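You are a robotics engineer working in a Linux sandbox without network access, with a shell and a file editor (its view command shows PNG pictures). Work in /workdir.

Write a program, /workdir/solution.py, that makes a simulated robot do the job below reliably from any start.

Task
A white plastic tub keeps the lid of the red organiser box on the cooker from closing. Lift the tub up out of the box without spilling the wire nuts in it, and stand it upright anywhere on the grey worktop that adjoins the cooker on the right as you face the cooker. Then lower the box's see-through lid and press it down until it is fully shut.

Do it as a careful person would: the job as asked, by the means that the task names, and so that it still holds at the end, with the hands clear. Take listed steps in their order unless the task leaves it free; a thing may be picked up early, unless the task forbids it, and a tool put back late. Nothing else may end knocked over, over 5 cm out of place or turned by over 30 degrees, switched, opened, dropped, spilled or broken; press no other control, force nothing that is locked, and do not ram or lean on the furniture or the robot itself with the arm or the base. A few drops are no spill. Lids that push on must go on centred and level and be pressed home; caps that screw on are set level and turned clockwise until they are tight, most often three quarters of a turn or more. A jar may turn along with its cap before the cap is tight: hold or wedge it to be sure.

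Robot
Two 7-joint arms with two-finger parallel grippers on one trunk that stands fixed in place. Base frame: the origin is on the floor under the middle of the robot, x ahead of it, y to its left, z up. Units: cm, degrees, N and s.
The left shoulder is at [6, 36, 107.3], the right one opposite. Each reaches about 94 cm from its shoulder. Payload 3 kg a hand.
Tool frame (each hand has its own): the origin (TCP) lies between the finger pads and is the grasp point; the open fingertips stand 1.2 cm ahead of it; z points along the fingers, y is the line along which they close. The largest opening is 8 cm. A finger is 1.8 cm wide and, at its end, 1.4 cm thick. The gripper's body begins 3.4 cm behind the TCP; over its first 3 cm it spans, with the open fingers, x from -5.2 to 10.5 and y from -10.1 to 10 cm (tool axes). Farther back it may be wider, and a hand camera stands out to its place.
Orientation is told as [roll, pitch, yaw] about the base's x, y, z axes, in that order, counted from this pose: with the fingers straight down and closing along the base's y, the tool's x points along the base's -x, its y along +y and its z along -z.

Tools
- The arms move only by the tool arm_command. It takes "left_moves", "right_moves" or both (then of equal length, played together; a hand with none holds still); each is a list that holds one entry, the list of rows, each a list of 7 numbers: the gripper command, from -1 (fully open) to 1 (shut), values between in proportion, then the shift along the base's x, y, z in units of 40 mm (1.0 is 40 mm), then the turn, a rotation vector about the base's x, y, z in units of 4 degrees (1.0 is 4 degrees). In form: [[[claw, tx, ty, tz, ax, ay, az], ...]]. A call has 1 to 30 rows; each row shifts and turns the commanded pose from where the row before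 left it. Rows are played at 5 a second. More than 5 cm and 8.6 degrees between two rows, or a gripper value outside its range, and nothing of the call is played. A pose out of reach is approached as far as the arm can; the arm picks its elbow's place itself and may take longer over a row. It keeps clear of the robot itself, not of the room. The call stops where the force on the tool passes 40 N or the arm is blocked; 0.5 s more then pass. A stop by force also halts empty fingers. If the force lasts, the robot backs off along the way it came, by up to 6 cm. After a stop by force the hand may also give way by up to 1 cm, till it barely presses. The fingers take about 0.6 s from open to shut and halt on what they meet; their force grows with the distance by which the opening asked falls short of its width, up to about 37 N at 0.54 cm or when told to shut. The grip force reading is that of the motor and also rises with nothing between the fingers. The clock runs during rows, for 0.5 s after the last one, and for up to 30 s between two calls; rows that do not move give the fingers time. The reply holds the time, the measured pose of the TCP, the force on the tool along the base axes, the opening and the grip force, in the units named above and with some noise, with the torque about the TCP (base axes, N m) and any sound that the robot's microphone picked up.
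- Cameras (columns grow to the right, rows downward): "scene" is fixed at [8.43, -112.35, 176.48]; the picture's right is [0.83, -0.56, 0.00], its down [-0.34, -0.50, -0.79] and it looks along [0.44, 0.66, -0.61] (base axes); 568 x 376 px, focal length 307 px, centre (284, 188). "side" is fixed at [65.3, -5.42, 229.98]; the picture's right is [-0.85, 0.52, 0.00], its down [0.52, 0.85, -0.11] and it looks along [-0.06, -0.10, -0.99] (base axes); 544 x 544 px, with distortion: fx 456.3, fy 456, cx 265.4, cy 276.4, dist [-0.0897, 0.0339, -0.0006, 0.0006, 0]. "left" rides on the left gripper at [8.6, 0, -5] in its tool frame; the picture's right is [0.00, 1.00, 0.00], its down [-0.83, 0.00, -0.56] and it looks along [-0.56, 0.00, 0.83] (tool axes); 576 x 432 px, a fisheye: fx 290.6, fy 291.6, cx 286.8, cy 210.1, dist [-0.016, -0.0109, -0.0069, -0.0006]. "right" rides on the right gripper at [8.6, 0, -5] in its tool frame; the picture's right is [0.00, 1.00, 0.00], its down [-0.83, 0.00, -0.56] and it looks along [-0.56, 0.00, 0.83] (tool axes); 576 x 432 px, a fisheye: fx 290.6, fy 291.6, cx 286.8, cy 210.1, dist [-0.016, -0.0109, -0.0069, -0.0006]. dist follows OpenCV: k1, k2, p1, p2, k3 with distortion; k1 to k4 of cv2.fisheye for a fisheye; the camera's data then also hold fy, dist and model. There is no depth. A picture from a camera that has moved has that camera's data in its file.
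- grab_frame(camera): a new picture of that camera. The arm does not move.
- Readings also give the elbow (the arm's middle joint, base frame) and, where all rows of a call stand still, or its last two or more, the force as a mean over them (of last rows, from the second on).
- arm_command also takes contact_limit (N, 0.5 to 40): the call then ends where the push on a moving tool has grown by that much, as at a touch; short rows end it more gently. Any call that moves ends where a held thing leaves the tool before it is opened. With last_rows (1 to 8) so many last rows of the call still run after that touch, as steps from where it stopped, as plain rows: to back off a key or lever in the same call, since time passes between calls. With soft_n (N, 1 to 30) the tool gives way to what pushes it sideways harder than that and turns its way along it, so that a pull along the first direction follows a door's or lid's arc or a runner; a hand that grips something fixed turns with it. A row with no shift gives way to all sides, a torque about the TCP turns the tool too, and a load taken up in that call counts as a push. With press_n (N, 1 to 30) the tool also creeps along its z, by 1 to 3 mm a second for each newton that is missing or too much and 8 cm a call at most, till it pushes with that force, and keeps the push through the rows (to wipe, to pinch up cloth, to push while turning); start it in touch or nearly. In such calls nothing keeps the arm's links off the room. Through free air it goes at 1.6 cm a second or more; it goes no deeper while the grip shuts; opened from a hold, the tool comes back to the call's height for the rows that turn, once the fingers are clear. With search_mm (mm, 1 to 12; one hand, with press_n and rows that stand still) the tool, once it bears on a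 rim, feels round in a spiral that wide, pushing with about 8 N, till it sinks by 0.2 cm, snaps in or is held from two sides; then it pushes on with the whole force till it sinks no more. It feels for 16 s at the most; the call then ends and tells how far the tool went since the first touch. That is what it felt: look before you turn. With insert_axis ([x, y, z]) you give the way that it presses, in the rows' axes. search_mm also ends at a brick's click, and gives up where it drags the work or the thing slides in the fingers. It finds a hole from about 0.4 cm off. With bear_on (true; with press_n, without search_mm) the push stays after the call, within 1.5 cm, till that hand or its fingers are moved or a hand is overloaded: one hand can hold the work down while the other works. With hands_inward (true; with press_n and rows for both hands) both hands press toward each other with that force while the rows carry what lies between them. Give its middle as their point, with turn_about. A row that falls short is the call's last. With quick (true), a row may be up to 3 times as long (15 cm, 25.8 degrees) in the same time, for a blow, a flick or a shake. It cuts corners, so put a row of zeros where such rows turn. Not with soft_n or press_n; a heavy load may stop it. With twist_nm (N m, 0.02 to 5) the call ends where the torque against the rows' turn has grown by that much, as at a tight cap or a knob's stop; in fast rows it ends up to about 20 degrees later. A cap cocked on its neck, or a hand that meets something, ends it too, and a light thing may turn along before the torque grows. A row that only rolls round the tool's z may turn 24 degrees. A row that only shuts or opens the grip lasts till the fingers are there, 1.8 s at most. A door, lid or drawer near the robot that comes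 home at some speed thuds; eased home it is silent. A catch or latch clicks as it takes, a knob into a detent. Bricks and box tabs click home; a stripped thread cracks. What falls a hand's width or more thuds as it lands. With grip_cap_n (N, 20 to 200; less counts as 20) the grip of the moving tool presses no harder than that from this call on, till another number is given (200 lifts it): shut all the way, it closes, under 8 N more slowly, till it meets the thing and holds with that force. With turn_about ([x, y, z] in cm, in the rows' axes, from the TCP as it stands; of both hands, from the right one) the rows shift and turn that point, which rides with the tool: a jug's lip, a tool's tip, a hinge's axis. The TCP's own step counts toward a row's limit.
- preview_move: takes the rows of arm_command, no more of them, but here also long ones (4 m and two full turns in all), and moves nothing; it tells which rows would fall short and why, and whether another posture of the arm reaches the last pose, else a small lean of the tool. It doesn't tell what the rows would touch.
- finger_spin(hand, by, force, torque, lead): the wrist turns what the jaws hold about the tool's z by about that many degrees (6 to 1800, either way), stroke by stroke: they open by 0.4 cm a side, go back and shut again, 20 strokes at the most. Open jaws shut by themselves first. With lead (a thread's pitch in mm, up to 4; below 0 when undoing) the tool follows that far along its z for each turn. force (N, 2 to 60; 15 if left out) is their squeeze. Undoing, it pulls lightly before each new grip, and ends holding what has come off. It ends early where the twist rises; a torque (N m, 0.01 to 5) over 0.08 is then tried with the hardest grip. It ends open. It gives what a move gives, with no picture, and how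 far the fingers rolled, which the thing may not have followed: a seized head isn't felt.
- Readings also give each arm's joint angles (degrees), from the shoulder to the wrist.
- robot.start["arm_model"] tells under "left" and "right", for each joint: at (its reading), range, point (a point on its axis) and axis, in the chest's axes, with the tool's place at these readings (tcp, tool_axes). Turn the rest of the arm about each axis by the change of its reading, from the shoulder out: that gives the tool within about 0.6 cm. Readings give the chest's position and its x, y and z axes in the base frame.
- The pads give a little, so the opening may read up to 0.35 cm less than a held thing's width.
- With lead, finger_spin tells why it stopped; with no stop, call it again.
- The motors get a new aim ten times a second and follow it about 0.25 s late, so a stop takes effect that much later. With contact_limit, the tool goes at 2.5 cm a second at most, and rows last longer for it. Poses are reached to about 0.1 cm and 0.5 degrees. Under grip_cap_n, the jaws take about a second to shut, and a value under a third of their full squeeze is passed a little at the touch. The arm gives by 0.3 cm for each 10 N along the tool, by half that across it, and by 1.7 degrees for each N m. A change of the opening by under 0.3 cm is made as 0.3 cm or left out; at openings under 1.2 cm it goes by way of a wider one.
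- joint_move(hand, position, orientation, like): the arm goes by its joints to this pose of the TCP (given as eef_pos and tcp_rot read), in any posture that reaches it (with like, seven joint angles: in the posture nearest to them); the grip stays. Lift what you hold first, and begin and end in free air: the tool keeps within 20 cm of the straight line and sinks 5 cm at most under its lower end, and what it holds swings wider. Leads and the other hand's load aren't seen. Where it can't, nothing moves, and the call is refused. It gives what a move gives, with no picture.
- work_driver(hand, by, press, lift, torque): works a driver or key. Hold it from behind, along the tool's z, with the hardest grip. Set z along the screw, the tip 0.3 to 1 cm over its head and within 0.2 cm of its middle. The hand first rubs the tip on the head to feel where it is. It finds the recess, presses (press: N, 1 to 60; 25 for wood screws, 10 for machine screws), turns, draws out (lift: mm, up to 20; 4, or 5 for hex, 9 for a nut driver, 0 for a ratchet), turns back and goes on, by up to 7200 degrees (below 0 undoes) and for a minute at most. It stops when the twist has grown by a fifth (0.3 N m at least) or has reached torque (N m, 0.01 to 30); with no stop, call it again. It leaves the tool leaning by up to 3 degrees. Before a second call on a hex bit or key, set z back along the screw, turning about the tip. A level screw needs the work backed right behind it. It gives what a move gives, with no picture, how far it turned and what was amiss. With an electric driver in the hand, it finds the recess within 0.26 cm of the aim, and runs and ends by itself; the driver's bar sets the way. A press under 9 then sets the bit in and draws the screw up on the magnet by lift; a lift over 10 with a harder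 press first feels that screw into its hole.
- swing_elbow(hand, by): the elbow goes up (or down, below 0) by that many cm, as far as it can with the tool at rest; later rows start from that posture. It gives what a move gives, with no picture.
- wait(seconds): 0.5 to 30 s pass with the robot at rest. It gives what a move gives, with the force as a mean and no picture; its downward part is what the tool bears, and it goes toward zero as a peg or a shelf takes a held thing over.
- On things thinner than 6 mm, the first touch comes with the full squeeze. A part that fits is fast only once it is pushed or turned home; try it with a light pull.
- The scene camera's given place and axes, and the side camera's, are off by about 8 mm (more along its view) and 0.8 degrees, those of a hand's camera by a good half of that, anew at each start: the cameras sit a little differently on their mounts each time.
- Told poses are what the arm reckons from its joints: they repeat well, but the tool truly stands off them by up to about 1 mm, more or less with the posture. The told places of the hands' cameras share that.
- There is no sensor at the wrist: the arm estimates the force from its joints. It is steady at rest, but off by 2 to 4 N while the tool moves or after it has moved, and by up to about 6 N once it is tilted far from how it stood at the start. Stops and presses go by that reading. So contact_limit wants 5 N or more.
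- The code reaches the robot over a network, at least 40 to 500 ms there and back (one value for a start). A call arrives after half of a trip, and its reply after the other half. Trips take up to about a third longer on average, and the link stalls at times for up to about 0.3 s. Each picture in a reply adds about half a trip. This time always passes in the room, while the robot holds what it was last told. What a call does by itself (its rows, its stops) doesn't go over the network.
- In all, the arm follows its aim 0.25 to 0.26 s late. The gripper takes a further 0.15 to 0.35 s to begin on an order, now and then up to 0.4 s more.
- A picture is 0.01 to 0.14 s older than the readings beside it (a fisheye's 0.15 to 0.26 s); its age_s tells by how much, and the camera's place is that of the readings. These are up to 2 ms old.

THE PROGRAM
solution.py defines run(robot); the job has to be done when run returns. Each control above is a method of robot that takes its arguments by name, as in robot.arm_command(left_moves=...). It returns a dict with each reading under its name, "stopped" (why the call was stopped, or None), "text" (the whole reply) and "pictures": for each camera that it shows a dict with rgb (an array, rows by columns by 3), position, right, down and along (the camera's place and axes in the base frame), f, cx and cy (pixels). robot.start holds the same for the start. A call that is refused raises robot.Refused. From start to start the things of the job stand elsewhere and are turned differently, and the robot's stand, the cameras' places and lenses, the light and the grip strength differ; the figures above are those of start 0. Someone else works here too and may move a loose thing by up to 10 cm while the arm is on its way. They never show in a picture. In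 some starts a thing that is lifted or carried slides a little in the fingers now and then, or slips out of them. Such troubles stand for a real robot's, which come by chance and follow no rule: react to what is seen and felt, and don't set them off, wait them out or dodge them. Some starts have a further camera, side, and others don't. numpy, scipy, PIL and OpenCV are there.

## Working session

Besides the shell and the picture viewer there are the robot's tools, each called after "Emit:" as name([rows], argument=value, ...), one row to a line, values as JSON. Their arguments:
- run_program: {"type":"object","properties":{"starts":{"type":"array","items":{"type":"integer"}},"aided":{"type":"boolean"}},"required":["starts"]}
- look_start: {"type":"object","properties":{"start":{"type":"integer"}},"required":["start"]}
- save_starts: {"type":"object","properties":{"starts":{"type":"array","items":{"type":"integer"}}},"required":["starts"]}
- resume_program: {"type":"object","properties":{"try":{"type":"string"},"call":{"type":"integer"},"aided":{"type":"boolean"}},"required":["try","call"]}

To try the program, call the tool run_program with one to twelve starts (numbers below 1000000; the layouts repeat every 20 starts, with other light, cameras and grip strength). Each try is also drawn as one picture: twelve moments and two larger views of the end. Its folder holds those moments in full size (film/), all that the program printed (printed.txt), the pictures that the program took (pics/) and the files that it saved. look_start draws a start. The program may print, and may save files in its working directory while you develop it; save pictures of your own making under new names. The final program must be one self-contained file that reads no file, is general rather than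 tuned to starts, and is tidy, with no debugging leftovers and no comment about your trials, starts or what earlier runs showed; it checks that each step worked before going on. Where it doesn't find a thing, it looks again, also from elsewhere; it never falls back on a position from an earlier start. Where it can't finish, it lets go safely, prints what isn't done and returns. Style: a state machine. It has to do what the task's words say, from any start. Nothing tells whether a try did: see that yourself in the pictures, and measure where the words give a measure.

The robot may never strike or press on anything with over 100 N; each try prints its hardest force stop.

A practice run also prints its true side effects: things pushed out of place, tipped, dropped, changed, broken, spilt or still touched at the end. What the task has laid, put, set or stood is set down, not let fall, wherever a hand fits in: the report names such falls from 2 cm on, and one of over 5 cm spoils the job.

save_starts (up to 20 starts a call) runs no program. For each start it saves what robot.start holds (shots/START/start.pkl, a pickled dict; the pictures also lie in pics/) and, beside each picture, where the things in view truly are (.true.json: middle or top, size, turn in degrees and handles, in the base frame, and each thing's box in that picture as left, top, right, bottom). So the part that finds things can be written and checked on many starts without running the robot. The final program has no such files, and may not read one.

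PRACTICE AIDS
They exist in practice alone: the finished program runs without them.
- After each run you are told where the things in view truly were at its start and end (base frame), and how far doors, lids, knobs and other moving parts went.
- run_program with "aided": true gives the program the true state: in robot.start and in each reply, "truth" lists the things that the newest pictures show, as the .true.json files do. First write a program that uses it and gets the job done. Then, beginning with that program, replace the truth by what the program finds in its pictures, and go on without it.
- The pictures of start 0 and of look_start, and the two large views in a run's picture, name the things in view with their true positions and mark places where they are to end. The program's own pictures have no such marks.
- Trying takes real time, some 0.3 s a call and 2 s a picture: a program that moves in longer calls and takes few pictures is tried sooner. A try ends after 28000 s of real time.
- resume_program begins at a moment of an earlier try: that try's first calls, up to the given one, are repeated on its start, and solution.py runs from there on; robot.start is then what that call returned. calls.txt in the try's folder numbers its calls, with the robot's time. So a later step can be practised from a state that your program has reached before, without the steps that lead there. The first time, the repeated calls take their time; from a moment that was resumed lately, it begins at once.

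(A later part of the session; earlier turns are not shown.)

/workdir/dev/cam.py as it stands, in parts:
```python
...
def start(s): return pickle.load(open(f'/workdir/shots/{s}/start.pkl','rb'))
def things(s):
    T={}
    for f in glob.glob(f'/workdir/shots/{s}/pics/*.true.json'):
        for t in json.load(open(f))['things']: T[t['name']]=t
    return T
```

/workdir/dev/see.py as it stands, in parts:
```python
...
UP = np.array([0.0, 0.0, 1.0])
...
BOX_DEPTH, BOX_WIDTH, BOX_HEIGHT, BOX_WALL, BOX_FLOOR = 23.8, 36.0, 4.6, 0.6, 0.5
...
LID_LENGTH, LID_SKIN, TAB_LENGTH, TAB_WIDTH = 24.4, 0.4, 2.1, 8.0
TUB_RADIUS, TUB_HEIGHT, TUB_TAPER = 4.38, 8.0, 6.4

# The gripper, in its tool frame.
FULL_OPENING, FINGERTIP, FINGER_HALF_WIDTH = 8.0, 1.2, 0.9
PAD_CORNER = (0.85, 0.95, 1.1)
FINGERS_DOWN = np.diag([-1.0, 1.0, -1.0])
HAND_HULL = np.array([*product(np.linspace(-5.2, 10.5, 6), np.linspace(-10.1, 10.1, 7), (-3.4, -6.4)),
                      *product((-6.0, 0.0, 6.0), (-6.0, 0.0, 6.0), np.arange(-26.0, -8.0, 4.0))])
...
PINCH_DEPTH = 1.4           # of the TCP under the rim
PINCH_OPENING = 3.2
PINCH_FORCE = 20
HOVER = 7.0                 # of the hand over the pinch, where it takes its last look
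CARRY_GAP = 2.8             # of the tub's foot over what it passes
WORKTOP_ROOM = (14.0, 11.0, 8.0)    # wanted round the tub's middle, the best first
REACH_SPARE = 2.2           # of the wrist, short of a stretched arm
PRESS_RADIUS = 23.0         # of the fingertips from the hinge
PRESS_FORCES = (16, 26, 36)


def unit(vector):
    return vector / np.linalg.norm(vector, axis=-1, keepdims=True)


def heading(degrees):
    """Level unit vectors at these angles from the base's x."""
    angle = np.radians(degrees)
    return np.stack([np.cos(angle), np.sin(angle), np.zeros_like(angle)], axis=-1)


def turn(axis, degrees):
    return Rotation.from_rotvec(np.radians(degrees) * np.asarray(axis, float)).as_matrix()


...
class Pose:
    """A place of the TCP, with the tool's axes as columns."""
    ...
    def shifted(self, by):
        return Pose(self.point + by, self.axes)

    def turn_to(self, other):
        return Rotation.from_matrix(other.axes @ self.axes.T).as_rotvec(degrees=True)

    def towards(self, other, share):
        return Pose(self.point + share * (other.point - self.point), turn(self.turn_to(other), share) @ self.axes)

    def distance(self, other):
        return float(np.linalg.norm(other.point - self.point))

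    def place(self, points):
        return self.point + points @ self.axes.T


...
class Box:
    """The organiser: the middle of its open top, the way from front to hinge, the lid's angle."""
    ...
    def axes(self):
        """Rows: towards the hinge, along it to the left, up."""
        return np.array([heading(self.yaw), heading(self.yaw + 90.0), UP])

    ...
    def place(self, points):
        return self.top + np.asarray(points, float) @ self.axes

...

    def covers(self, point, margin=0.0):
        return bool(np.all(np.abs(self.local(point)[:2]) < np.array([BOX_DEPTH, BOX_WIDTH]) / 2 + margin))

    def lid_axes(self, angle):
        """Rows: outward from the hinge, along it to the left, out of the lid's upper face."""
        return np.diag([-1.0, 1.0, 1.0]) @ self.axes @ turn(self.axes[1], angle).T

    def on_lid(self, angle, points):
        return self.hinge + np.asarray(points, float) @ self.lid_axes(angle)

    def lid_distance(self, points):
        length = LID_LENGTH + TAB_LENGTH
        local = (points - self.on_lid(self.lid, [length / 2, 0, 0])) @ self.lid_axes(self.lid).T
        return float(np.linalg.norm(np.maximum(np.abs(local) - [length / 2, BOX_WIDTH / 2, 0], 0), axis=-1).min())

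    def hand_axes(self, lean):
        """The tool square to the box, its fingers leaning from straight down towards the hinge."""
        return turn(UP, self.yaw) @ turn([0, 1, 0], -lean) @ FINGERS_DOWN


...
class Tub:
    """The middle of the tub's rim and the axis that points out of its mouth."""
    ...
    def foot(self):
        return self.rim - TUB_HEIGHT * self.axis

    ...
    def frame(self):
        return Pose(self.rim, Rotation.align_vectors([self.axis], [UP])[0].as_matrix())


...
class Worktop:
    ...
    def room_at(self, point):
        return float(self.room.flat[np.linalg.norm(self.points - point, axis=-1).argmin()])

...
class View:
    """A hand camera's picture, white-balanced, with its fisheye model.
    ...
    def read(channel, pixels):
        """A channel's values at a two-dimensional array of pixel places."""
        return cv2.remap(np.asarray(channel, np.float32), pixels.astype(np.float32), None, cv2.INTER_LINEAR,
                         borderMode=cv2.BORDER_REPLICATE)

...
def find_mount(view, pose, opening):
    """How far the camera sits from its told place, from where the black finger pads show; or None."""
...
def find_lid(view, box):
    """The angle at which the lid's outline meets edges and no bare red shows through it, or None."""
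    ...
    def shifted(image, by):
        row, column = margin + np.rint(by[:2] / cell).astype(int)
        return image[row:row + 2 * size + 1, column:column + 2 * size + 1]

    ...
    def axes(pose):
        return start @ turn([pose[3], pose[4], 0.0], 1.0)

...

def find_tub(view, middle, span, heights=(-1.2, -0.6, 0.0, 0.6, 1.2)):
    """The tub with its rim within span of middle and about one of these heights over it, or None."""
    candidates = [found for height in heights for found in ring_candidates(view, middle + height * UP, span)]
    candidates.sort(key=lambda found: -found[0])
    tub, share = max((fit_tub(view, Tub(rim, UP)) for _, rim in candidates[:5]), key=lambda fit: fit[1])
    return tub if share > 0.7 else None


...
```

View /workdir/start0/pics/000_scene.png

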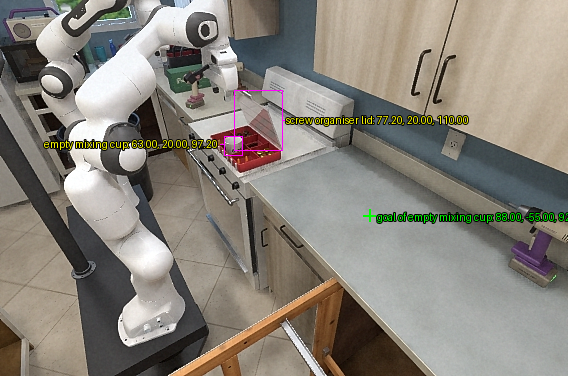

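```bash
cd /workdir/dev; cat e2.py; echo ----; cat ../runs/003_start0/printed.txt | cut -c1-260 | head -90; python -c "
from cam import *
d=start(0)
print(d.keys()); print(d['arm_model']['right']); print(d['text'][:1500])
for k,v in things(0).items(): print(k,v)
"
```

```text
def grasp(rim,psi,th,sgn,depth=1.2,tau=6.4,r=4.35):
    psi,tau=np.radians(psi),np.radians(tau)
    n=np.array([np.cos(psi),np.sin(psi),0]); Z=np.array([0,0,1.])
    g=-n*np.sin(tau)-Z*np.cos(tau); m=n*np.cos(tau)-Z*np.sin(tau)
    z=Rot.from_rotvec(m*np.radians(th)).apply(g); y=sgn*m
    return rim+r*n+depth*g, np.c_[np.cross(y,z),y,z]
def run(robot):
    d=Dev(robot)
    cup=np.array(truth(robot.start,'cup')['centre']); rim=cup+[0,0,4]
    wt=np.array(truth(robot.start,'worktop')['top']); lid=truth(robot.start,'lid')
    d.move('left',[35,45,135],rpy(0,0,0))
    p,R=grasp(rim,165,-12,1)
    print(p,R,Rot.from_matrix(R@R0.T).as_euler('xyz',degrees=True))
    d.path('right',[([48,0,120],R),(p+[0,0,7],R)],grip=0,hold=2); d.snap('right','pre')
    d.move('right',p,R,step=1,hold=2,contact_limit=8); d.snap('right','at')
    d.move('right',grip=1,grip_cap_n=20,hold=6); d.snap('right','shut');d.snap('scene','shut')
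    d.move('right',p+[0,0,7],R,step=1,hold=2); d.snap('right','up');d.snap('scene','up')
    spot=np.array([wt[0]-27+10,wt[1]+42-12,wt[2]+8])
    q,Q=grasp(spot,165,-12,1)
    d.path('right',[([q[0],q[1],p[2]+7],R),(q+[0,0,1.2],R)],step=1.5,hold=3); d.snap('right','over')
    d.move('right',q-[0,0,1],R,step=0.12,contact_limit=5); d.snap('right','down')
    d.last=robot.wait(seconds=0.6); d.show('right'); print(d.last['right_mean force'])
    d.move('right',grip=0.2,hold=4); d.snap('right','open')
    d.move('right',q+[0,0,10],R,step=1.5); d.snap('right','off')
    d.move('right',[45,-35,125],rpy(0,0,0))
    pv=np.array(lid['pivot'])
    def lp(a,r,off):
        a=np.radians(a); return pv+r*np.array([-np.cos(a),0,np.sin(a)])+off*np.array([np.sin(a),0,np.cos(a)])
    R=rpy(0,-25,0)
    d.path('left',[([50,pv[1],132],R),(lp(72,31,-2),R),(lp(72,30,3),R),(lp(72,25.5,2.5),R)],grip=1,hold=2); d.snap('left','behind')
    for a in (70,65,60,55,50,45,40,30,20,10):
        d.move('left',lp(a,25.3,1.4),rpy(0,-25*a/70,0),step=0.8,hold=3,tag=str(a))
        if a in (60,40,20): d.snap('left',str(a)); d.snap('scene',str(a))
    d.move('left',lp(10,23.3,3),rpy(0,0,0),step=0.8,hold=3); d.snap('left','pp')
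    d.move('left',lp(0,23.3,0.5),rpy(0,0,0),step=0.2,contact_limit=6); d.snap('left','touch')
    for i in range(6):
        p,R=d.pose('left')
        d.move('left',p-[0,0,0.2],R,step=0.1,hold=3); print(d.last['left_mean force'])
        if d.last['left_mean force'][2]>30: break
    d.move('left',lp(0,23.3,15),rpy(0,0,0)); d.snap('left','end'); d.snap('scene','end')
----
 t 3.0 left [35.01, 44.96, 135.05] [-0.1, 0.0, -0.1] F [-0.1, -0.7, 0.1] w 7.99 gf 0.0 q [14.0, -41.1, -16.5, 111.8, -11.2, 107.8, -2.1] stop None []
      cup [63.0, 20.0, 97.2] 0
      lid 72.0
[ 58.92742752  21.09124251 100.0074785 ] [[-0.23077723 -0.9599061   0.15912936]
 [-0.95081634  0.25720606  0.17260744]
 [-0.20661597 -0.11146893 -0.97205171]] [ -6.54175381 -11.92411268  76.35728091]
 t 9.4 right [58.83, 21.18, 106.95] [-6.5, -11.9, 76.5] F [-0.5, -1.2, -0.4] w 4.0 gf 0.1 q [38.4, 36.6, 12.9, 70.4, -8.9, 60.3, -24.4] stop None []
      cup [63.0, 20.0, 97.2] 0
      lid 72.0
 t 13.3 right [58.91, 21.13, 100.07] [-6.5, -11.9, 76.5] F [-0.7, -0.2, 1.8] w 4.0 gf 0.0 q [38.1, 39.2, 12.5, 76.3, -9.8, 51.9, -23.8] stop None []
      cup [63.0, 20.0, 97.2] 0
      lid 72.0
 t 17.0 right [58.95, 21.12, 100.09] [-6.6, -11.9, 76.5] F [-0.7, -1.3, -0.6] w 0.33 gf 18.9 q [38.1, 39.3, 12.4, 76.1, -9.8, 51.9, -23.7] stop None []
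      cup [63.0, 20.1, 97.2] 0
      lid 72.0
 t 19.6 right [58.91, 21.09, 106.95] [-6.5, -11.9, 76.0] F [-0.6, -0.4, -1.8] w 0.3 gf 17.2 q [38.2, 36.7, 13.0, 70.4, -9.1, 60.3, -23.9] stop None []
      cup [62.9, 20.1, 104.1] 2
      lid 72.0
 t 28.8 right [66.98, -23.9, 100.18] [-6.4, -12.0, 76.5] F [-0.7, 0.1, -0.2] w 0.3 gf 18.2 q [4.3, 12.1, 5.7, 116.8, 10.9, 41.0, -73.6] stop None []
      cup [71.1, -24.6, 97.4] 6
      lid 72.0
 t 31.8 right [67.05, -23.9, 99.38] [-6.7, -11.8, 76.4] F [-1.2, -1.1, 1.1] w 0.3 gf 18.3 q [4.4, 12.7, 5.7, 117.3, 10.6, 39.6, -73.5] stop stopped in row 11 (right hand): the force on the tool changed by as much as was asked; the commanded pose now lies on th
      cup [71.2, -24.6, 96.6] 6
      lid 72.0
       ["stopped in row 11 (right hand): the force on the tool changed by as much as was asked; the commanded pose now lies on the row's line, as far along as the tool got"]
 t 33.1 right [67.05, -23.9, 99.38] [-6.7, -11.8, 76.4] F [-1.1, -1.1, 1.0] w 0.3 gf 17.9 q [4.4, 12.7, 5.7, 117.3, 10.6, 39.6, -73.5] stop None []
      cup [71.2, -24.6, 96.6] 6
      lid 72.0
[-1.16, -1.09, 1.01]
 t 35.1 right [67.05, -23.9, 99.39] [-6.7, -11.8, 76.4] F [-1.2, -1.0, 0.7] w 3.18 gf 0.1 q [4.4, 12.7, 5.7, 117.3, 10.6, 39.6, -73.5] stop None []
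      cup [71.4, -24.4, 96.2] 0
      lid 72.0
 t 37.2 right [66.84, -23.83, 108.99] [-6.3, -11.9, 76.3] F [-0.8, 0.8, 0.7] w 3.18 gf 0.0 q [4.0, 6.4, 5.6, 110.8, 9.8, 52.7, -71.4] stop None []
      cup [71.4, -24.4, 96.2] 0
      lid 72.0
 t 41.1 right [44.94, -35.06, 124.95] [-0.1, -0.1, -0.2] F [0.1, -0.7, -1.9] w 3.18 gf 0.0 q [-6.3, -30.1, 5.7, 122.0, 2.8, 87.8, -1.2] stop None []
      cup [71.4, -24.4, 96.2] 0
      lid 72.0
 t 47.3 left [75.57, 20.02, 123.15] [-0.1, -24.8, 0.2] F [-0.2, 0.1, 0.5] w 0.0 gf 26.7 q [13.0, 14.1, 1.3, 84.4, -7.4, 57.5, 17.1] stop None []
      cup [71.4, -24.4, 96.2] 0
      lid 72.0
70 t 49.2 left [73.75, 19.97, 122.46] [0.2, -25.1, -0.3] F [0.8, -0.1, 0.0] w 0.0 gf 26.2 q [13.3, 10.4, 1.5, 90.6, -8.0, 54.9, 17.7] stop None []
      cup [71.4, -24.4, 96.2] 0
      lid 70.0
65 t 51.0 left [71.68, 19.99, 121.72] [-0.1, -23.4, -0.1] F [0.6, 0.3, -0.4] w 0.0 gf 26.1 q [13.3, 7.4, 1.7, 95.0, -7.2, 55.1, 17.8] stop None []
      cup [71.4, -24.4, 96.2] 0
      lid 65.3
60 t 52.7 left [69.71, 20.01, 120.79] [-0.2, -21.4, 0.3] F [0.7, -0.3, -0.2] w 0.0 gf 26.5 q [13.4, 4.9, 1.9, 98.8, -6.7, 55.8, 18.3] stop None []
      cup [71.4, -24.4, 96.2] 0
      lid 60.2
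55 t 54.8 left [67.78, 20.01, 119.78] [0.5, -19.5, 0.1] F [0.1, 0.1, -0.4] w 0.0 gf 26.3 q [13.7, 2.5, 2.2, 102.5, -7.0, 56.5, 18.9] stop None []
      cup [71.4, -24.4, 96.2] 0
      lid 54.9
50 t 56.5 left [65.87, 20.01, 118.5] [-0.3, -17.7, 0.0] F [0.9, 1.5, -0.3] w 0.0 gf 26.4 q [13.7, 0.1, 2.3, 106.7, -5.4, 56.2, 18.3] stop None []
      cup [71.4, -24.4, 96.2] 0
      lid 49.3
45 t 58.3 left [64.18, 19.98, 117.09] [0.1, -16.2, -0.1] F [-0.4, 0.7, -1.0] w 0.0 gf 26.6 q [13.9, -1.7, 2.6, 110.4, -5.5, 55.9, 18.9] stop None []
      cup [71.4, -24.4, 96.2] 0
      lid 44.2
40 t 60.1 left [62.67, 20.05, 115.51] [0.0, -14.3, 0.0] F [0.3, 0.3, -0.4] w 0.0 gf 26.4 q [14.0, -3.0, 2.7, 113.6, -4.8, 55.8, 18.9] stop None []
      cup [71.4, -24.4, 96.2] 0
      lid 39.2
30 t 62.7 left [59.9, 19.95, 112.13] [0.1, -11.0, 0.0] F [0.8, 0.6, -0.6] w 0.0 gf 26.5 q [14.3, -4.9, 3.1, 119.7, -3.7, 54.8, 19.2] stop None []
      cup [71.4, -24.4, 96.2] 0
      lid 29.1
20 t 65.1 left [57.82, 19.99, 108.14] [-0.1, -7.1, 0.1] F [1.1, -1.0, -0.2] w 0.0 gf 26.2 q [14.4, -4.8, 3.2, 124.4, -2.2, 53.6, 18.9] stop None []
      cup [71.4, -24.4, 96.2] 0
      lid 19.0
10 t 67.8 left [56.36, 20.04, 104.02] [-0.2, -3.2, -0.4] F [0.0, -0.6, -0.2] w 0.0 gf 26.0 q [14.5, -2.9, 3.2, 127.5, -0.7, 52.2, 17.8] stop None []
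      cup [71.4, -24.4, 96.2] 0
      lid 9.3
 t 69.7 left [58.72, 19.99, 105.17] [-0.1, -0.3, 0.1] F [-0.4, -0.1, -0.9] w 0.0 gf 26.4 q [14.1, 1.5, 2.8, 119.7, 0.0, 58.5, 17.0] stop None []
      cup [71.4, -24.4, 96.2] 0
      lid 9.3
 t 75.5 left [58.1, 20.0, 100.78] [0.1, 0.1, 0.1] F [0.4, -0.3, 1.8] w 0.0 gf 26.5 q [14.1, 3.7, 3.0, 123.7, -0.3, 52.8, 17.4] stop stopped in row 25 (left hand): the force on the tool changed by as much as was asked; the commanded pose now lies on the row's l
      cup [71.4, -24.4, 96.2] 0
      lid 2.4
       ["stopped in row 25 (left hand): the force on the tool changed by as much as was asked; the commanded pose now lies on the row's line, as far along as the tool got"]
 t 77.4 left [58.1, 20.03, 100.7] [0.1, 0.2, 0.1] F [0.4, -0.3, 4.1] w 0.0 gf 26.8 q [14.1, 3.8, 3.0, 123.8, -0.3, 52.6, 17.4] stop None []
      cup [71.4, -24.4, 96.2] 0
      lid 2.2
[0.38, -0.24, 4.1]
 t 79.2 left [58.09, 20.0, 100.63] [0.1, 0.1, 0.1] F [-1.3, -0.3, 6.3] w 0.0 gf 26.5 q [14.1, 3.8, 3.0, 123.8, -0.3, 52.5, 17.4] stop None []
      cup [71.4, -24.4, 96.2] 0
      lid 2.0
[-1.31, -0.32, 6.35]
 t 81.0 left [58.09, 19.98, 100.51] [0.1, 0.1, 0.1] F [-2.0, 0.3, 8.9] w 0.0 gf 26.7 q [14.1, 3.9, 3.0, 123.9, -0.3, 52.3, 17.4] stop None []
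      cup [71.4, -24.4, 96.2] 0
      lid 1.7
[-2.04, 0.3, 8.95]
dict_keys(['stopped', 'text', 'time', 'left_eef_pos', 'left_tcp_rot', 'left_ft_force', 'left_wrist_torque', 'left_gripper_width', 'left_grip_force', 'left_joint angles', 'left_elbow', 'right_eef_pos', 'right_tcp_rot', 'right_ft_force', 'right_wrist_torque', 'right_gripper_width', 'right_grip_force', 'right_joint angles', 'right_elbow', 'chest position', 'chest axes', 'pictures', 'arm_model'])
{'at': [17.3, -10.06, 8.33, 80.88, 1.53, 109.08, 26.03], 'range': [[-164.0, 164.0], [-99.0, 99.0], [-164.0, 164.0], [6.0, 174.0], [-164.0, 164.0], [-33.0, 179.0], [-209.0, 119.0]], 'point': [[6.0, -36.0, 0.0], [6.0, -36.0, 0.0], [0.73, -37.64, 31.11], [8.05, -34.11, 32.54], [38.14, -19.18, 52.88], [38.14, -19.18, 52.88], [46.05, -15.32, 42.18]], 'axis': [[0.0, 0.0, 1.0], [-0.2974, 0.9547, 0.0], [-0.1668, -0.052, 0.9846], [-0.4306, 0.9022, -0.0253], [0.8494, 0.4145, 0.3268], [-0.4386, 0.8987, 0.0], [-0.0001, -0.0001, -1.0]], 'slides': [False, False, False, False, False, False, False], 'tcp': [46.05, -15.32, 32.18], 'tool_axes': [[-1.0, 0.0003, 0.0001], [0.0003, 1.0, -0.0001], [-0.0001, -0.0001, -1.0]]}
time: 0.0
left_eef_pos: [36.67, 18.45, 145.97]
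left_tcp_rot: [0.0, 0.0, 0.0]
left_ft_force: [0.0, 0.0, 0.0]
left_wrist_torque: [0.0, 0.0, 0.0]
left_gripper_width: 7.99
left_grip_force: 0.0
left_joint angles: [19.2, -18.6, 6.9, 77.5, 2.6, 121.0, 27.1]
left_elbow: [3.49, 35.8, 139.89]
right_eef_pos: [46.06, -15.33, 139.48]
right_tcp_rot: [0.0, 0.0, 0.0]
right_ft_force: [0.0, 0.0, 0.0]
right_wrist_torque: [0.0, 0.0, 0.0]
right_gripper_width: 7.99
right_grip_force: 0.0
right_joint angles: [17.3, -10.1, 8.3, 80.9, 1.5, 109.1, 26.0]
right_elbow: [7.99, -34.12, 139.79]
chest position: [-0.0, 0.01, 107.3]
chest axes: [[1.0, 0.0, 0.0], [0.0, 1.0, 0.0], [0.0, 0.0, 1.0]]
empty mixing cup {'name': 'empty mixing cup', 'centre': [63.0, 20.0, 97.2], 'size': [9.0, 8.8, 8.0], 'yaw': 0.0, 'tilt': 0, 'foot_top_z': [93.2, 101.2], 'box': [273, 182, 315, 229]}
right worktop {'name': 'right worktop', 'top': [88.0, -55.0, 92.2], 'size': [54.0, 84.0], 'yaw': 0.0}
screw organiser lid {'name': 'screw organiser lid', 'centre': [77.2, 20.0, 110.0], 'handles': [[73.1, 20.0, 122.7]], 'moves': 'turns', 'axis': [0.0, 1.0, 0.0], 'pivot': [81.1, 20.0, 98.2], 'now': 72.0, 'shut_open': [0.0, 100.0], 'box': [199, 260, 387, 327]}
```

```bash
cd /workdir/dev; python - <<'EOF'
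s=open('see.py').read()
s=s.replace('''FINGERS_DOWN = np.diag([-1.0, 1.0, -1.0])
''','''FINGERS_DOWN = np.diag([-1.0, 1.0, -1.0])
''')
s=s.replace('''# The gripper, in its tool frame.
FULL_OPENING, FINGERTIP, FINGER_HALF_WIDTH = 8.0, 1.2, 0.9
''','''# The arm, and the gripper in its tool frame.
ARM_LENGTH, WRIST_BACK, WRIST_ASIDE = 71.9, 20.7, 8.8
ROW_UNIT, ROWS_PER_CALL = 4.0, 30
FULL_OPENING, FINGERTIP = 8.0, 1.2
''')
s=s.replace('''PRESS_FORCES = (16, 26, 36)
''','''PRESS_FORCES = (16, 26, 36)
LANE_AHEAD, LANE_HEIGHT = 18.0, 20.0    # of the free air before the box, where the hands travel
MOST_VISITS = 8             # to one state
''')
open('see.py','w').write(s)
EOF
cat > act.py <<'EOF'


# ------------------------------------------------------------------------------------ moving

class Hand:
    """One arm with its gripper and its camera."""

    def __init__(self, robot, side):
        self.robot, self.side, self.reading = robot, side, robot.start
        self.shoulder = np.add(robot.start["chest position"], robot.start["arm_model"][side]["point"][0])
        self.rest = Pose(self.shoulder + [30.0, self.shoulder[1] / 4, 28.0], FINGERS_DOWN)
        self.opening = FULL_OPENING
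        self.mount = None
        self.clicks = 0

    @property
    def pose(self):
        rotation = Rotation.from_euler("xyz", self.reading[f"{self.side}_tcp_rot"], degrees=True)
        return Pose(np.array(self.reading[f"{self.side}_eef_pos"], float), rotation.as_matrix() @ FINGERS_DOWN)

    @property
    def width(self):
        return self.reading[f"{self.side}_gripper_width"]

    @property
    def holds(self):
        """Whether something as thin as the tub's wall keeps the shut fingers apart."""
        return self.opening == 0.0 and 0.1 < self.width < 1.2

    def twist(self, pose):
        """How far the hand is turned about its fingers from facing away from the shoulder."""
        outward = unit((pose.point - self.shoulder)[:2])
        return float(np.degrees(np.arccos(np.clip(-unit(pose.axes[:2, 0]) @ outward, -1, 1))))

    def spare(self, pose):
        """How much reach the arm has left at a pose."""
        wrist = pose.place(np.array([0.0, 0.0, -WRIST_BACK])) - self.shoulder
        return ARM_LENGTH - float(np.hypot(np.linalg.norm(wrist[:2]) - WRIST_ASIDE, wrist[2]))

    def is_at(self, pose, within=0.6):
        return self.pose.distance(pose) < within and np.linalg.norm(self.pose.turn_to(pose)) < 4.0 * within

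    def play(self, steps, **options):
        """Plays steps of a shift and a turn; returns whether nothing stopped them."""
        rows = [[1.0 - 2.0 * self.opening / FULL_OPENING, *(step / ROW_UNIT).tolist()] for step in steps]
        for first in range(0, len(rows), ROWS_PER_CALL):
            moves = {f"{self.side}_moves": [rows[first:first + ROWS_PER_CALL]]}
            self.reading = self.robot.arm_command(**moves, **options)
            self.clicks += any(line.startswith("heard") and "click" in line
                               for line in self.reading["text"].splitlines())
            if self.reading["stopped"]:
                return False
        return True

    def move(self, *poses, pace=3.0, **options):
        """Goes straight from pose to pose, by pace cm a row at most; returns whether it got to the last."""
        steps, last = [], self.pose
        for pose in poses:
            step = np.append(pose.point - last.point, last.turn_to(pose))
            count = int(max(np.linalg.norm(step[:3]) / pace, np.linalg.norm(step[3:]) / min(4.0 * pace, 6.0))) + 1
            steps += [step / count] * count
            last = pose
        return self.play(steps + [np.zeros(6)], **options) and self.is_at(last)

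    def grip(self, opening):
        self.opening = opening
        self.play(np.zeros((5, 6)), grip_cap_n=PINCH_FORCE)

    def look(self):
        """A new picture. The first one that shows the open fingers well also tells the camera's mount."""
        picture = self.robot.grab_frame(camera=self.side)["pictures"][self.side]
        if self.mount is None and self.opening == FULL_OPENING:
            self.mount = find_mount(View(picture, np.zeros(3)), self.pose, self.width)
        return View(picture, np.zeros(3) if self.mount is None else self.mount)


@dataclass
class Pinch:
    """A way to take the tub by its wall, and the spot on the worktop that it is carried to."""
    hand: Hand
    azimuth: float      # of the place on the rim
    lean: float         # of the fingers, along the wall
    flip: int           # which finger goes inside
    spot: np.ndarray

    def pose(self, tub, height=0.0):
        """The fingers astride the wall, or this far over that."""
        outward = heading(self.azimuth)
        wall = turn(np.cross(UP, outward), TUB_TAPER)
        down, across = wall @ -UP, wall @ outward
        closing, fingers = self.flip * across, turn(across, self.lean) @ down
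        frame = tub.frame
        return Pose(frame.place(TUB_RADIUS * outward + PINCH_DEPTH * down + height * UP),
                    frame.axes @ np.column_stack([np.cross(closing, fingers), closing, fingers]))


def carrying(tub, pose, rim):
    """Where a hand that holds the tub at pose has to be for the tub to be upright with its rim there."""
    righting = tub.frame.axes.T
    return Pose(rim + righting @ (pose.point - tub.rim), righting @ pose.axes)


def carry_route(box, tub, spot):
    """The places of the tub's rim: straight up, along the box past its end, down again, over the spot."""
    x, y, _ = box.local(tub.rim)
    high = CARRY_GAP + TUB_HEIGHT
    low, past = high - BOX_HEIGHT, -(BOX_WIDTH / 2 + TUB_RADIUS + 1.5)
    legs = [(x, y, high), (x, past, high), (x, past, low)] if y > past + 1.0 else [(x, y, low)]
    return [*box.place(legs), spot + high * UP]


def pinch_cost(pinch, box, tub):
    """How awkward a pinch is on the whole way to its spot; infinite where the hand would not fit."""
    hand, grasp = pinch.hand, pinch.pose(tub)
    rims = [*carry_route(box, tub, pinch.spot), pinch.spot + TUB_HEIGHT * UP]
    poses = [pinch.pose(tub, HOVER), grasp, *(carrying(tub, grasp, rim) for rim in rims)]
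    poses.append(poses[-1].shifted(HOVER * UP))
    spare, twist = min(map(hand.spare, poses)), max(map(hand.twist, poses))
    if spare < REACH_SPARE or twist > 100.0:
        return np.inf
    hull = np.vstack([first.towards(second, share).place(HAND_HULL)
                      for first, second in zip(poses, poses[1:]) for share in (0.0, 0.33, 0.67, 1.0)])
    lid_gap = box.lid_distance(hull)
    if lid_gap < 2.0 or box.gap_under(hull) < 1.5:
        return np.inf
    return abs(pinch.lean) / 5 + max(5.0 - spare, 0.0) + max(6.0 - lid_gap, 0.0) + twist / 60


def plan_pinch(hands, box, tub, worktop):
    """The least awkward pinch that takes the tub to a spot with as much room as can be reached, or None."""
    for room in WORKTOP_ROOM:
        spot = worktop.spot(room, tub.foot)
        if spot is None:
            continue
        pinches = [Pinch(*choice, spot) for choice in
                   product(hands, np.arange(0.0, 360.0, 15.0), np.arange(-24.0, 25.0, 4.0), (1, -1))]
        costs = [pinch_cost(pinch, box, tub) for pinch in pinches]
        if np.isfinite(min(costs)):
            return pinches[int(np.argmin(costs))]
    return None


def lid_sweep(box, lean):
    """The poses that put shut fingers behind the lid's tab, and those that draw the lid down from there.

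    The fingers lean by this share of the lid's angle.
    """
    def pose(angle, radius, off):
        return Pose(box.on_lid(angle, [radius, 0.0, off]), box.hand_axes(lean * angle))

    middle = LID_LENGTH + TAB_LENGTH / 2
    return ([pose(box.lid, middle + 4.5, 3.0), pose(box.lid, middle, 2.6)],
            [pose(angle, middle - 0.2, 1.4) for angle in np.linspace(box.lid, LID_LOW / 2, 16)])


# ------------------------------------------------------------------------------------ the job

class State(Enum):
    FIND_BOX = auto()
    FIND_WORKTOP = auto()
    SURVEY = auto()
    FIND_TUB = auto()
    APPROACH_TUB = auto()
    PINCH_TUB = auto()
    CARRY_TUB = auto()
    SET_TUB_DOWN = auto()
    LOWER_LID = auto()
    PRESS_LID = auto()
    DONE = auto()
    STUCK = auto()


class Job:
    """The state machine: each state's method does one step, checks it and returns the next state."""

    def __init__(self, robot):
        self.robot = robot
        self.hands = (Hand(robot, "left"), Hand(robot, "right"))
        self.hand = self.hands[0]
        self.box = self.worktop = self.tub = self.pinch = None
        self.tub_stands = self.lid_pressed = False
        self.visits = Counter()

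    def run(self):
        steps = {
            State.FIND_BOX: self.find_box, State.FIND_WORKTOP: self.find_worktop, State.SURVEY: self.survey,
            State.FIND_TUB: self.find_tub, State.APPROACH_TUB: self.approach_tub, State.PINCH_TUB: self.pinch_tub,
            State.CARRY_TUB: self.carry_tub, State.SET_TUB_DOWN: self.set_tub_down,
            State.LOWER_LID: self.lower_lid, State.PRESS_LID: self.press_lid,
        }
        state = last = State.FIND_BOX
        while state in steps and self.visits[state] < MOST_VISITS:
            self.visits[state] += 1
            try:
                state, last = steps[state](), state
            except self.robot.Refused as refusal:
                print(f"A call was refused: {refusal}")
                state, last = State.STUCK, state
        self.finish(state is State.DONE, last)

    # Helpers.

    def lane(self, pose):
        """The nearest pose in the free air before the box."""
        if self.box is None:
            return pose
        x, y, z = self.box.local(pose.point)
        return Pose(self.box.place([min(x, -LANE_AHEAD), y, max(z, LANE_HEIGHT)]), pose.axes)

    def travel(self, hand, goal):
        """Takes an empty hand to a pose by way of the lane; returns whether it got there."""
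        return hand.is_at(goal) or hand.move(self.lane(hand.pose), self.lane(goal), goal) or (
            not hand.reading["stopped"] and hand.move(goal))

    def use(self, hand):
        """Makes room for a hand by sending the other one to rest."""
        self.hand = hand
        for other in self.hands:
            if other is not hand:
                self.travel(other, other.rest)

    def look_for(self, find, poses):
        """Looks from one pose after the other until find makes something of a picture; else None."""
        for pose in poses:
            self.travel(self.hand, pose)
            found = find(self.hand.look())
            if found is not None:
                return found
        return None

    def viewpoints(self, aside, lean):
        """Poses in the lane that look towards the back, this far to the left of the box's middle."""
        return [Pose(self.box.place([x, aside + y, z]), self.box.hand_axes(lean))
                for x, y, z in ((-22, 0, 30), (-20, 8, 26), (-20, -8, 26), (-27, 0, 35))]

    def see_tub_again(self):
        """Takes a new look at the tub; returns how far it is from where it was thought to be."""
        tub = find_tub(self.hand.look(), self.tub.rim, 12.0, near=self.tub)
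        if tub is None:
            return np.inf
        moved, self.tub = float(np.linalg.norm(tub.rim - self.tub.rim)), tub
        return moved

    def touch_down(self):
        """Lowers the held tub till it twice stops at one height; returns whether it bears on something."""
        floor = self.box.top[2] - BOX_HEIGHT - 2.5
        goal = self.hand.pose.shifted((floor - self.tub.foot[2]) * UP)
        for _ in range(5):
            before = self.hand.pose
            if self.hand.move(goal, pace=0.14, contact_limit=5) or not self.hand.holds:
                return False
            self.tub = Tub(self.tub.rim + self.hand.pose.point - before.point, self.tub.axis)
            if self.hand.is_at(before, 0.3):
                return True
        return False

    def let_go(self):
        """Opens the fingers and draws them up out of the tub."""
        self.hand.grip(PINCH_OPENING)
        self.hand.move(self.hand.pose.shifted(HOVER * self.tub.axis), pace=1.0)

    # States.

    def find_box(self):
        for self.hand in self.hands:
            self.box = find_box(self.hand.look()) if self.box is None else self.box
        return State.FIND_WORKTOP if self.box is not None else State.STUCK

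    def find_worktop(self):
        self.use(self.hands[1])
        self.worktop = self.look_for(lambda view: find_worktop(view, self.box), self.viewpoints(-45.0, 0.0))
        return State.STUCK if self.worktop is None else State.SURVEY

    def survey(self):
        """Measures the box and its lid anew, and picks what is to be done next."""
        def measure(view):
            box = find_box(view, self.box) or self.box
            angle = find_lid(view, box)
            return None if angle is None else Box(box.top, box.yaw, angle)

        poses = self.viewpoints(0.0, 20.0)
        self.use(max(self.hands, key=lambda hand: hand.spare(poses[0])))
        box = self.look_for(measure, poses)
        if box is None:
            return State.STUCK
        self.box = box
        if not self.tub_stands:
            return State.FIND_TUB
        if box.lid > LID_LOW:
            return State.LOWER_LID
        return State.DONE if self.lid_pressed and box.lid < LID_SHUT else State.PRESS_LID

    def find_tub(self):
        """Finds the tub, round its last place or in the box, and sees whether it stands on the worktop."""
        level = self.box.top[2] - BOX_HEIGHT
        middle = np.append((self.box.top if self.tub is None else self.tub.rim)[:2], level + TUB_HEIGHT)
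        tub = self.look_for(lambda view: find_tub(view, middle, 20.0, np.arange(-1.2, 5.0, 0.6)),
                            [self.hand.pose, *self.viewpoints(self.box.local(middle)[1], 10.0)])
        if tub is None:
            return State.STUCK
        self.tub = tub
        self.tub_stands = (self.pinch is not None and tub.tilt < 8.0 and abs(tub.foot[2] - level) < 2.0
                           and self.worktop.room_at(tub.foot) > self.worktop.room_at(self.pinch.spot) - 2.5)
        return State.SURVEY if self.tub_stands else State.APPROACH_TUB

    def approach_tub(self):
        """Brings the open fingers over the wall, looking on the way whether the tub is still there."""
        self.pinch = plan_pinch(self.hands, self.box, self.tub, self.worktop)
        if self.pinch is None:
            return State.STUCK
        self.use(self.pinch.hand)
        self.hand.opening = PINCH_OPENING
        if not self.travel(self.hand, self.lane(self.pinch.pose(self.tub, HOVER))) or self.see_tub_again() > 2.5:
            return State.SURVEY
        for _ in range(3):
            if not self.hand.move(self.pinch.pose(self.tub, HOVER), contact_limit=10):
                break
            moved = self.see_tub_again()
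            if moved < 0.6:
                return State.PINCH_TUB
            if moved > 2.5:
                break
        return State.SURVEY

    def pinch_tub(self):
        goal = self.pinch.pose(self.tub)
        self.hand.move(self.pinch.pose(self.tub, HOVER - 2.0), goal, pace=0.5, contact_limit=6)
        if self.hand.is_at(goal):
            self.hand.grip(0.0)
        if self.hand.holds:
            return State.CARRY_TUB
        self.let_go()
        return State.SURVEY

    def carry_tub(self):
        """Carries the tub low and upright, and sees after each leg how it hangs in the fingers."""
        for rim in carry_route(self.box, self.tub, self.pinch.spot):
            before = self.hand.pose
            arrived = self.hand.move(carrying(self.tub, before, rim), pace=1.0, contact_limit=12)
            self.tub = self.tub.carried(before, self.hand.pose)
            if not self.hand.holds:
                self.let_go()
                return State.FIND_TUB
            tub, share = fit_tub(self.hand.look(), self.tub)
            if share > 0.7:
                self.tub = tub
            if not arrived:
                return State.CARRY_TUB
        return State.SET_TUB_DOWN

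    def set_tub_down(self):
        if not self.touch_down() and self.hand.holds:
            return State.CARRY_TUB
        self.let_go()
        return State.FIND_TUB

    def lower_lid(self):
        """Hooks shut fingers behind the lid's tab and follows its arc till the lid is nearly shut."""
        self.lid_pressed = False
        for lean in (0.35, 0.45, 0.55, 0.65):
            hook, arc = lid_sweep(self.box, lean)
            spare = {hand: min(map(hand.spare, hook + arc)) for hand in self.hands}
            if max(spare.values()) > REACH_SPARE:
                break
        else:
            return State.STUCK
        self.use(max(spare, key=spare.get))
        self.hand.opening = 0.0
        if self.travel(self.hand, hook[0]) and self.hand.move(hook[1], pace=0.5, contact_limit=10):
            self.hand.move(*arc, pace=0.8, contact_limit=25)
        self.hand.move(self.hand.pose.shifted(4.0 * self.box.lid_axes(self.box.lid_towards(self.hand.pose.point))[2]))
        return State.SURVEY

    def press_lid(self):
        """Presses on the lid over its catch, harder each time, till the catch clicks."""
        shut = Pose(self.box.on_lid(0.0, [PRESS_RADIUS, 0.0, LID_SKIN + FINGERTIP]), self.box.hand_axes(0.0))
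        over = shut.shifted((PRESS_RADIUS * np.tan(np.radians(max(self.box.lid, 0.0))) + 2.5) * UP)
        self.use(max(self.hands, key=lambda hand: hand.spare(shut)))
        self.hand.opening = 0.0
        if not self.travel(self.hand, over):
            return State.SURVEY
        clicks = self.hand.clicks
        for force in PRESS_FORCES:
            self.hand.move(shut.shifted(2.0 * UP), pace=0.4, contact_limit=force)
            self.hand.move(shut.shifted(-2.0 * UP), pace=0.14, contact_limit=force)
            self.lid_pressed = self.hand.clicks > clicks
            if self.lid_pressed:
                break
        self.hand.move(over.shifted(3.0 * UP), pace=1.0)
        return State.SURVEY

    def finish(self, done, last):
        """Leaves both hands empty and clear, and tells what is not done."""
        try:
            if self.hand.holds:
                self.touch_down()
                self.let_go()
            for hand in self.hands:
                self.travel(hand, hand.rest)
        except self.robot.Refused as refusal:
            print(f"The hands could not be cleared: {refusal}")
        if done:
            print("Done: the tub stands on the worktop and the lid is shut.")
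        else:
            print(f"Stopped at {last.name}. Not done: "
                  + ("" if self.tub_stands else "the tub is not on the worktop, and ") + "the lid is not pressed shut.")


def run(robot):
    Job(robot).run()
EOF
python - <<'EOF'
s=open('/workdir/dev/see.py').read()
s=s.replace('''    def covers(self, point, margin=0.0):
        return bool(np.all(np.abs(self.local(point)[:2]) < np.array([BOX_DEPTH, BOX_WIDTH]) / 2 + margin))
''','''    def gap_under(self, points):
        """The least height of these points over the box or over the level that it stands on."""
        local = self.local(points)
        over_box = np.all(np.abs(local[:, :2]) < np.array([BOX_DEPTH, BOX_WIDTH]) / 2 + 1.5, axis=1)
        return float(np.min(local[:, 2] + BOX_HEIGHT * ~over_box))
''')
s=s.replace('''    def lid_distance(self, points):
''','''    def lid_towards(self, point):
        """The angle at which the lid would point at this point."""
        x, _, z = self.axes @ (point - self.hinge)
        return float(np.degrees(np.arctan2(z, -x)))

    def lid_distance(self, points):
''')
s=s.replace('''        return Pose(self.rim, Rotation.align_vectors([self.axis], [UP])[0].as_matrix())
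''','''        return Pose(self.rim, turn(unit(np.cross(UP, self.axis) + 1e-12), self.tilt))

    def carried(self, before, after):
        """The tub after the hand that holds it has gone from one pose to another."""
        rotation = after.axes @ before.axes.T
        return Tub(after.point + rotation @ (self.rim - before.point), rotation @ self.axis)
''')
s=s.replace('''def find_tub(view, middle, span, heights=(-1.2, -0.6, 0.0, 0.6, 1.2)):''','''def find_tub(view, middle, span, heights=(-1.2, -0.6, 0.0, 0.6, 1.2), near=None):''')
s=s.replace('''    tub, share = max((fit_tub(view, Tub(rim, UP)) for _, rim in candidates[:5]), key=lambda fit: fit[1])
''','''    guesses = [Tub(rim, UP) for _, rim in candidates[:5]] + ([] if near is None else [near])
    tub, share = max((fit_tub(view, guess) for guess in guesses), key=lambda fit: fit[1])
''')
s=s.replace('''PRESS_RADIUS = 23.0 ''','''LID_LOW, LID_SHUT = 16.0, 1.2       # the angles under which the lid can be pressed, and is shut
PRESS_RADIUS = 23.0 ''')
open('/workdir/dev/see.py','w').write(s)
EOF
cat > trace.py <<'EOF'


# ---- practice-only tracing
import pickle as _pk
_LOG = []
def _truth(r):
    out = ''
    for t in r.get('truth') or []:
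        if 'lid' in t['name']: out += f" lid {t['now']}"
        elif 'cup' in t['name']: out += f" cup {t['centre']} {t['tilt']}"
        elif t['name'] == 'screw organiser': out += f" box {t['centre']}"
    return out
def _r(v, n=1): return np.round(v, n).tolist()
_file = open('trace.txt', 'w')
def _say(*a): print(*a, file=_file, flush=True)
def _wrap(name):
    f = getattr(Job, name)
    def g(self):
        out = f(self)
        h = self.hand
        _say(f"== {name} -> {out.name} t={h.reading['time']} {h.side} w={h.width}",
             'box', self.box and (_r(self.box.top, 2), round(self.box.yaw, 1), self.box.lid),
             'tub', self.tub and (_r(self.tub.rim, 2), round(self.tub.tilt, 1)))
        if name == 'approach_tub' and self.pinch: _say('   pinch', self.pinch.hand.side, self.pinch.azimuth, self.pinch.lean, self.pinch.flip, _r(self.pinch.spot))
        _LOG.append(('state', name, out.name))
        _pk.dump(_LOG, open('log.pkl', 'wb'))
        return out
    setattr(Job, name, g)
for _n in State.__members__:
    if hasattr(Job, _n.lower()): _wrap(_n.lower())
_play = Hand.play
def _p(self, steps, **o):
    ok = _play(self, steps, **o)
    r = self.reading; s = self.side
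    extra = [x[:110] for x in r['text'].split('\n') if not x.startswith(('left_', 'right_', 'time', 'chest')) and 'joints allow' not in x]
    _say('  ', r['time'], s[0], len(steps), o.get('contact_limit', ''), _r(r[s + '_eef_pos'], 2), _r(r[s + '_tcp_rot'], 0), 'F', r[s + '_ft_force'], 'w', self.width, _truth(r), extra or '')
    return ok
Hand.play = _p
_look = Hand.look
def _l(self):
    grab = self.robot.grab_frame
    class _R:
        def grab_frame(_, **k):
            _l.last = grab(**k); return _l.last
    robot, self.robot = self.robot, _R()
    try: v = _look(self)
    finally: self.robot = robot
    _LOG.append(('look', self.side, _l.last, self.mount, self.pose.point, self.pose.axes, self.width))
    _say('   look', sum(x[0] == 'look' for x in _LOG) - 1, self.side, _truth(_l.last))
    return v
Hand.look = _l
_fit = fit_tub
def fit_tub(view, guess):
    import sys
    t, s = _fit(view, guess)
    if sys._getframe(1).f_code.co_name == 'carry_tub': _say('   held', _r(guess.rim, 2), '->', _r(t.rim, 2), round(t.tilt, 1), round(s, 2))
    return t, s
EOF
cat > mk.sh <<'EOF'
#!/bin/bash
cd /workdir/dev
cat see.py act.py > full.py
if [ "$1" = trace ]; then cat full.py trace.py > ../solution.py; else cp full.py ../solution.py; fi
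python -m py_compile ../solution.py && wc -l ../solution.py; rm -rf ../__pycache__
EOF
chmod +x mk.sh; mv trace.py tracing.py; sed -i 's/full.py trace.py/full.py tracing.py/' mk.sh; ./mk.sh trace
cat > t8.py <<'EOF'
from cam import start, things
from full import *
import time
class R: pass
for s in range(20):
    r=R(); r.start=start(s); T=things(s); c=np.array(T['empty mixing cup']['centre'])
    hands=(Hand(r,'left'),Hand(r,'right'))
    box=Box(c+[5.85,0,-.1],0.,72.); tub=Tub(c+4*UP,UP)
    m=find_mount(View(r.start['pictures']['right'],np.zeros(3)),hands[1].pose,hands[1].width)
    W=find_worktop(View(r.start['pictures']['right'],m),box)
    t=time.time(); p=plan_pinch(hands,box,tub,W); t=time.time()-t
    g=p.pose(tub); cam=g.place(np.array([8.6,0,-5]))[2]-tub.rim[2]
    for lean in (0.35,0.45,0.55,0.65):
        h,a=lid_sweep(box,lean); sp=min(map(hands[0].spare,h+a))
        if sp>REACH_SPARE: break
    print(s,c[:2],p.hand.side,p.azimuth,p.lean,p.flip,p.spot.round(1),'room',W.room_at(p.spot),'cost %.1f'%pinch_cost(p,box,tub),'spare %.1f'%p.hand.spare(p.pose(tub,HOVER)),'cam %.1f'%cam,'t %.1f'%t,'lid',lean,round(sp,1), hands[0].pose.point,hands[1].pose.point)
EOF
python t8.py
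```

```text
900 ../solution.py
0 [63. 20.] right 255.0 8.0 -1 [ 72.4 -20.   92.5] room 14.0 cost 2.7 spare 4.9 cam 2.3 t 0.8 lid 0.35 6.0 [ 36.67  18.45 145.97] [ 46.06 -15.33 139.48]
1 [63. 30.] left 105.0 -12.0 1 [ 72.8 -10.   92.5] room 14.0 cost 3.7 spare 25.2 cam 1.7 t 0.8 lid 0.35 7.5 [ 52.09  34.17 136.04] [ 39.84  -9.75 139.08]
2 [63. 15.] right 180.0 0.0 1 [ 72.4 -24.5  92.5] room 14.0 cost 1.3 spare 5.8 cam 3.6 t 0.9 lid 0.35 4.8 [ 44.56  19.23 141.97] [ 38.9  -13.   141.33]
3 [65.4 25. ] right 270.0 24.0 -1 [ 77.2 -15.   92.5] room 14.0 cost 7.1 spare 3.5 cam -0.3 t 0.7 lid 0.35 5.0 [ 39.58  28.06 145.64] [ 46.61 -13.26 138.07]
4 [59. 20.] right 180.0 0.0 1 [ 72.8 -19.5  92.5] room 14.0 cost 1.4 spare 4.8 cam 3.6 t 0.9 lid 0.35 9.1 [ 42.69  23.09 140.3 ] [ 32.5   -8.53 145.22]
5 [63. 20.] right 255.0 8.0 -1 [ 72.4 -20.   92.5] room 14.0 cost 2.7 spare 4.8 cam 2.3 t 0.9 lid 0.35 6.0 [ 43.91  20.57 140.84] [ 32.72  -7.66 143.7 ]
6 [64.3 25. ] right 270.0 24.0 -1 [ 78.1 -15.5  92.5] room 14.0 cost 6.4 spare 4.2 cam -0.3 t 0.7 lid 0.35 5.9 [ 40.44  26.84 141.01] [ 32.42  -8.91 142.75]
7 [64.7 20. ] right 270.0 12.0 -1 [ 77.  -20.   92.5] room 14.0 cost 3.9 spare 4.2 cam 1.7 t 0.8 lid 0.35 4.7 [ 38.21  15.01 142.54] [ 39.69 -10.55 142.31]
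8 [59.2 20. ] right 180.0 0.0 1 [ 73.  -20.5  92.5] room 14.0089257261219 cost 1.5 spare 4.7 cam 3.6 t 0.9 lid 0.35 9.0 [ 45.91  25.49 137.45] [ 47.03 -11.92 137.81]
9 [68. 30.] left 105.0 -24.0 1 [77.8 -9.5 92.5] room 14.0 cost 6.9 spare 24.7 cam -0.3 t 0.7 lid 0.35 3.4 [ 34.79  21.79 146.56] [ 32.86  -7.06 141.88]
10 [68. 20.] right 270.0 24.0 -1 [ 77.4 -20.   92.5] room 14.0 cost 5.5 spare 5.1 cam -0.3 t 0.7 lid 0.45 4.6 [ 37.39  16.97 143.77] [ 32.22  -9.43 144.47]
11 [63. 20.] right 255.0 8.0 -1 [ 73.8 -20.   92.5] room 14.0 cost 2.7 spare 4.8 cam 2.3 t 0.8 lid 0.35 6.0 [ 35.12  21.22 144.89] [ 44.41 -19.52 136.3 ]
12 [60.1 10. ] right 165.0 0.0 1 [ 73.  -30.   92.5] room 14.0 cost 1.1 spare 9.9 cam 3.6 t 1.0 lid 0.35 5.5 [ 38.59  14.12 140.96] [ 50.58 -30.22 136.19]
13 [68. 25.] left 90.0 -24.0 1 [ 74.8 -12.   92.5] room 11.0 cost 5.9 spare 23.3 cam -0.3 t 1.4 lid 0.35 2.9 [ 42.76  22.9  142.82] [ 32.33  -9.23 144.39]
14 [68. 20.] right 270.0 24.0 -1 [ 77.4 -19.5  92.5] room 14.0 cost 5.5 spare 5.1 cam -0.3 t 0.8 lid 0.45 4.6 [ 36.76  18.24 145.76] [ 44.99 -18.01 139.35]
15 [63. 20.] right 255.0 8.0 -1 [ 72.4 -20.   92.5] room 14.0 cost 2.8 spare 4.8 cam 2.3 t 0.8 lid 0.35 6.0 [ 41.15  25.8  144.46] [ 39.07 -12.4  141.73]
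16 [63. 20.] right 255.0 8.0 -1 [ 72.4 -20.5  92.5] room 14.0 cost 2.7 spare 4.8 cam 2.3 t 0.9 lid 0.35 6.0 [ 43.61  21.28 142.25] [ 45.6  -16.31 137.99]
17 [64.4 25. ] right 270.0 24.0 -1 [ 77.8 -16.   92.5] room 14.0 cost 6.5 spare 4.1 cam -0.3 t 0.7 lid 0.35 5.8 [ 52.68  26.67 137.58] [ 46.08 -15.2  138.28]
18 [63. 20.] right 255.0 8.0 -1 [ 72.4 -20.   92.5] room 14.0 cost 2.7 spare 4.8 cam 2.3 t 0.8 lid 0.35 6.0 [ 48.43  20.42 137.89] [ 31.65 -11.23 145.89]
19 [63. 20.] right 255.0 8.0 -1 [ 72.4 -20.5  92.5] room 14.0 cost 2.7 spare 4.9 cam 2.3 t 0.8 lid 0.35 6.0 [ 47.97  27.22 135.83] [ 47.05 -12.02 136.43]
```

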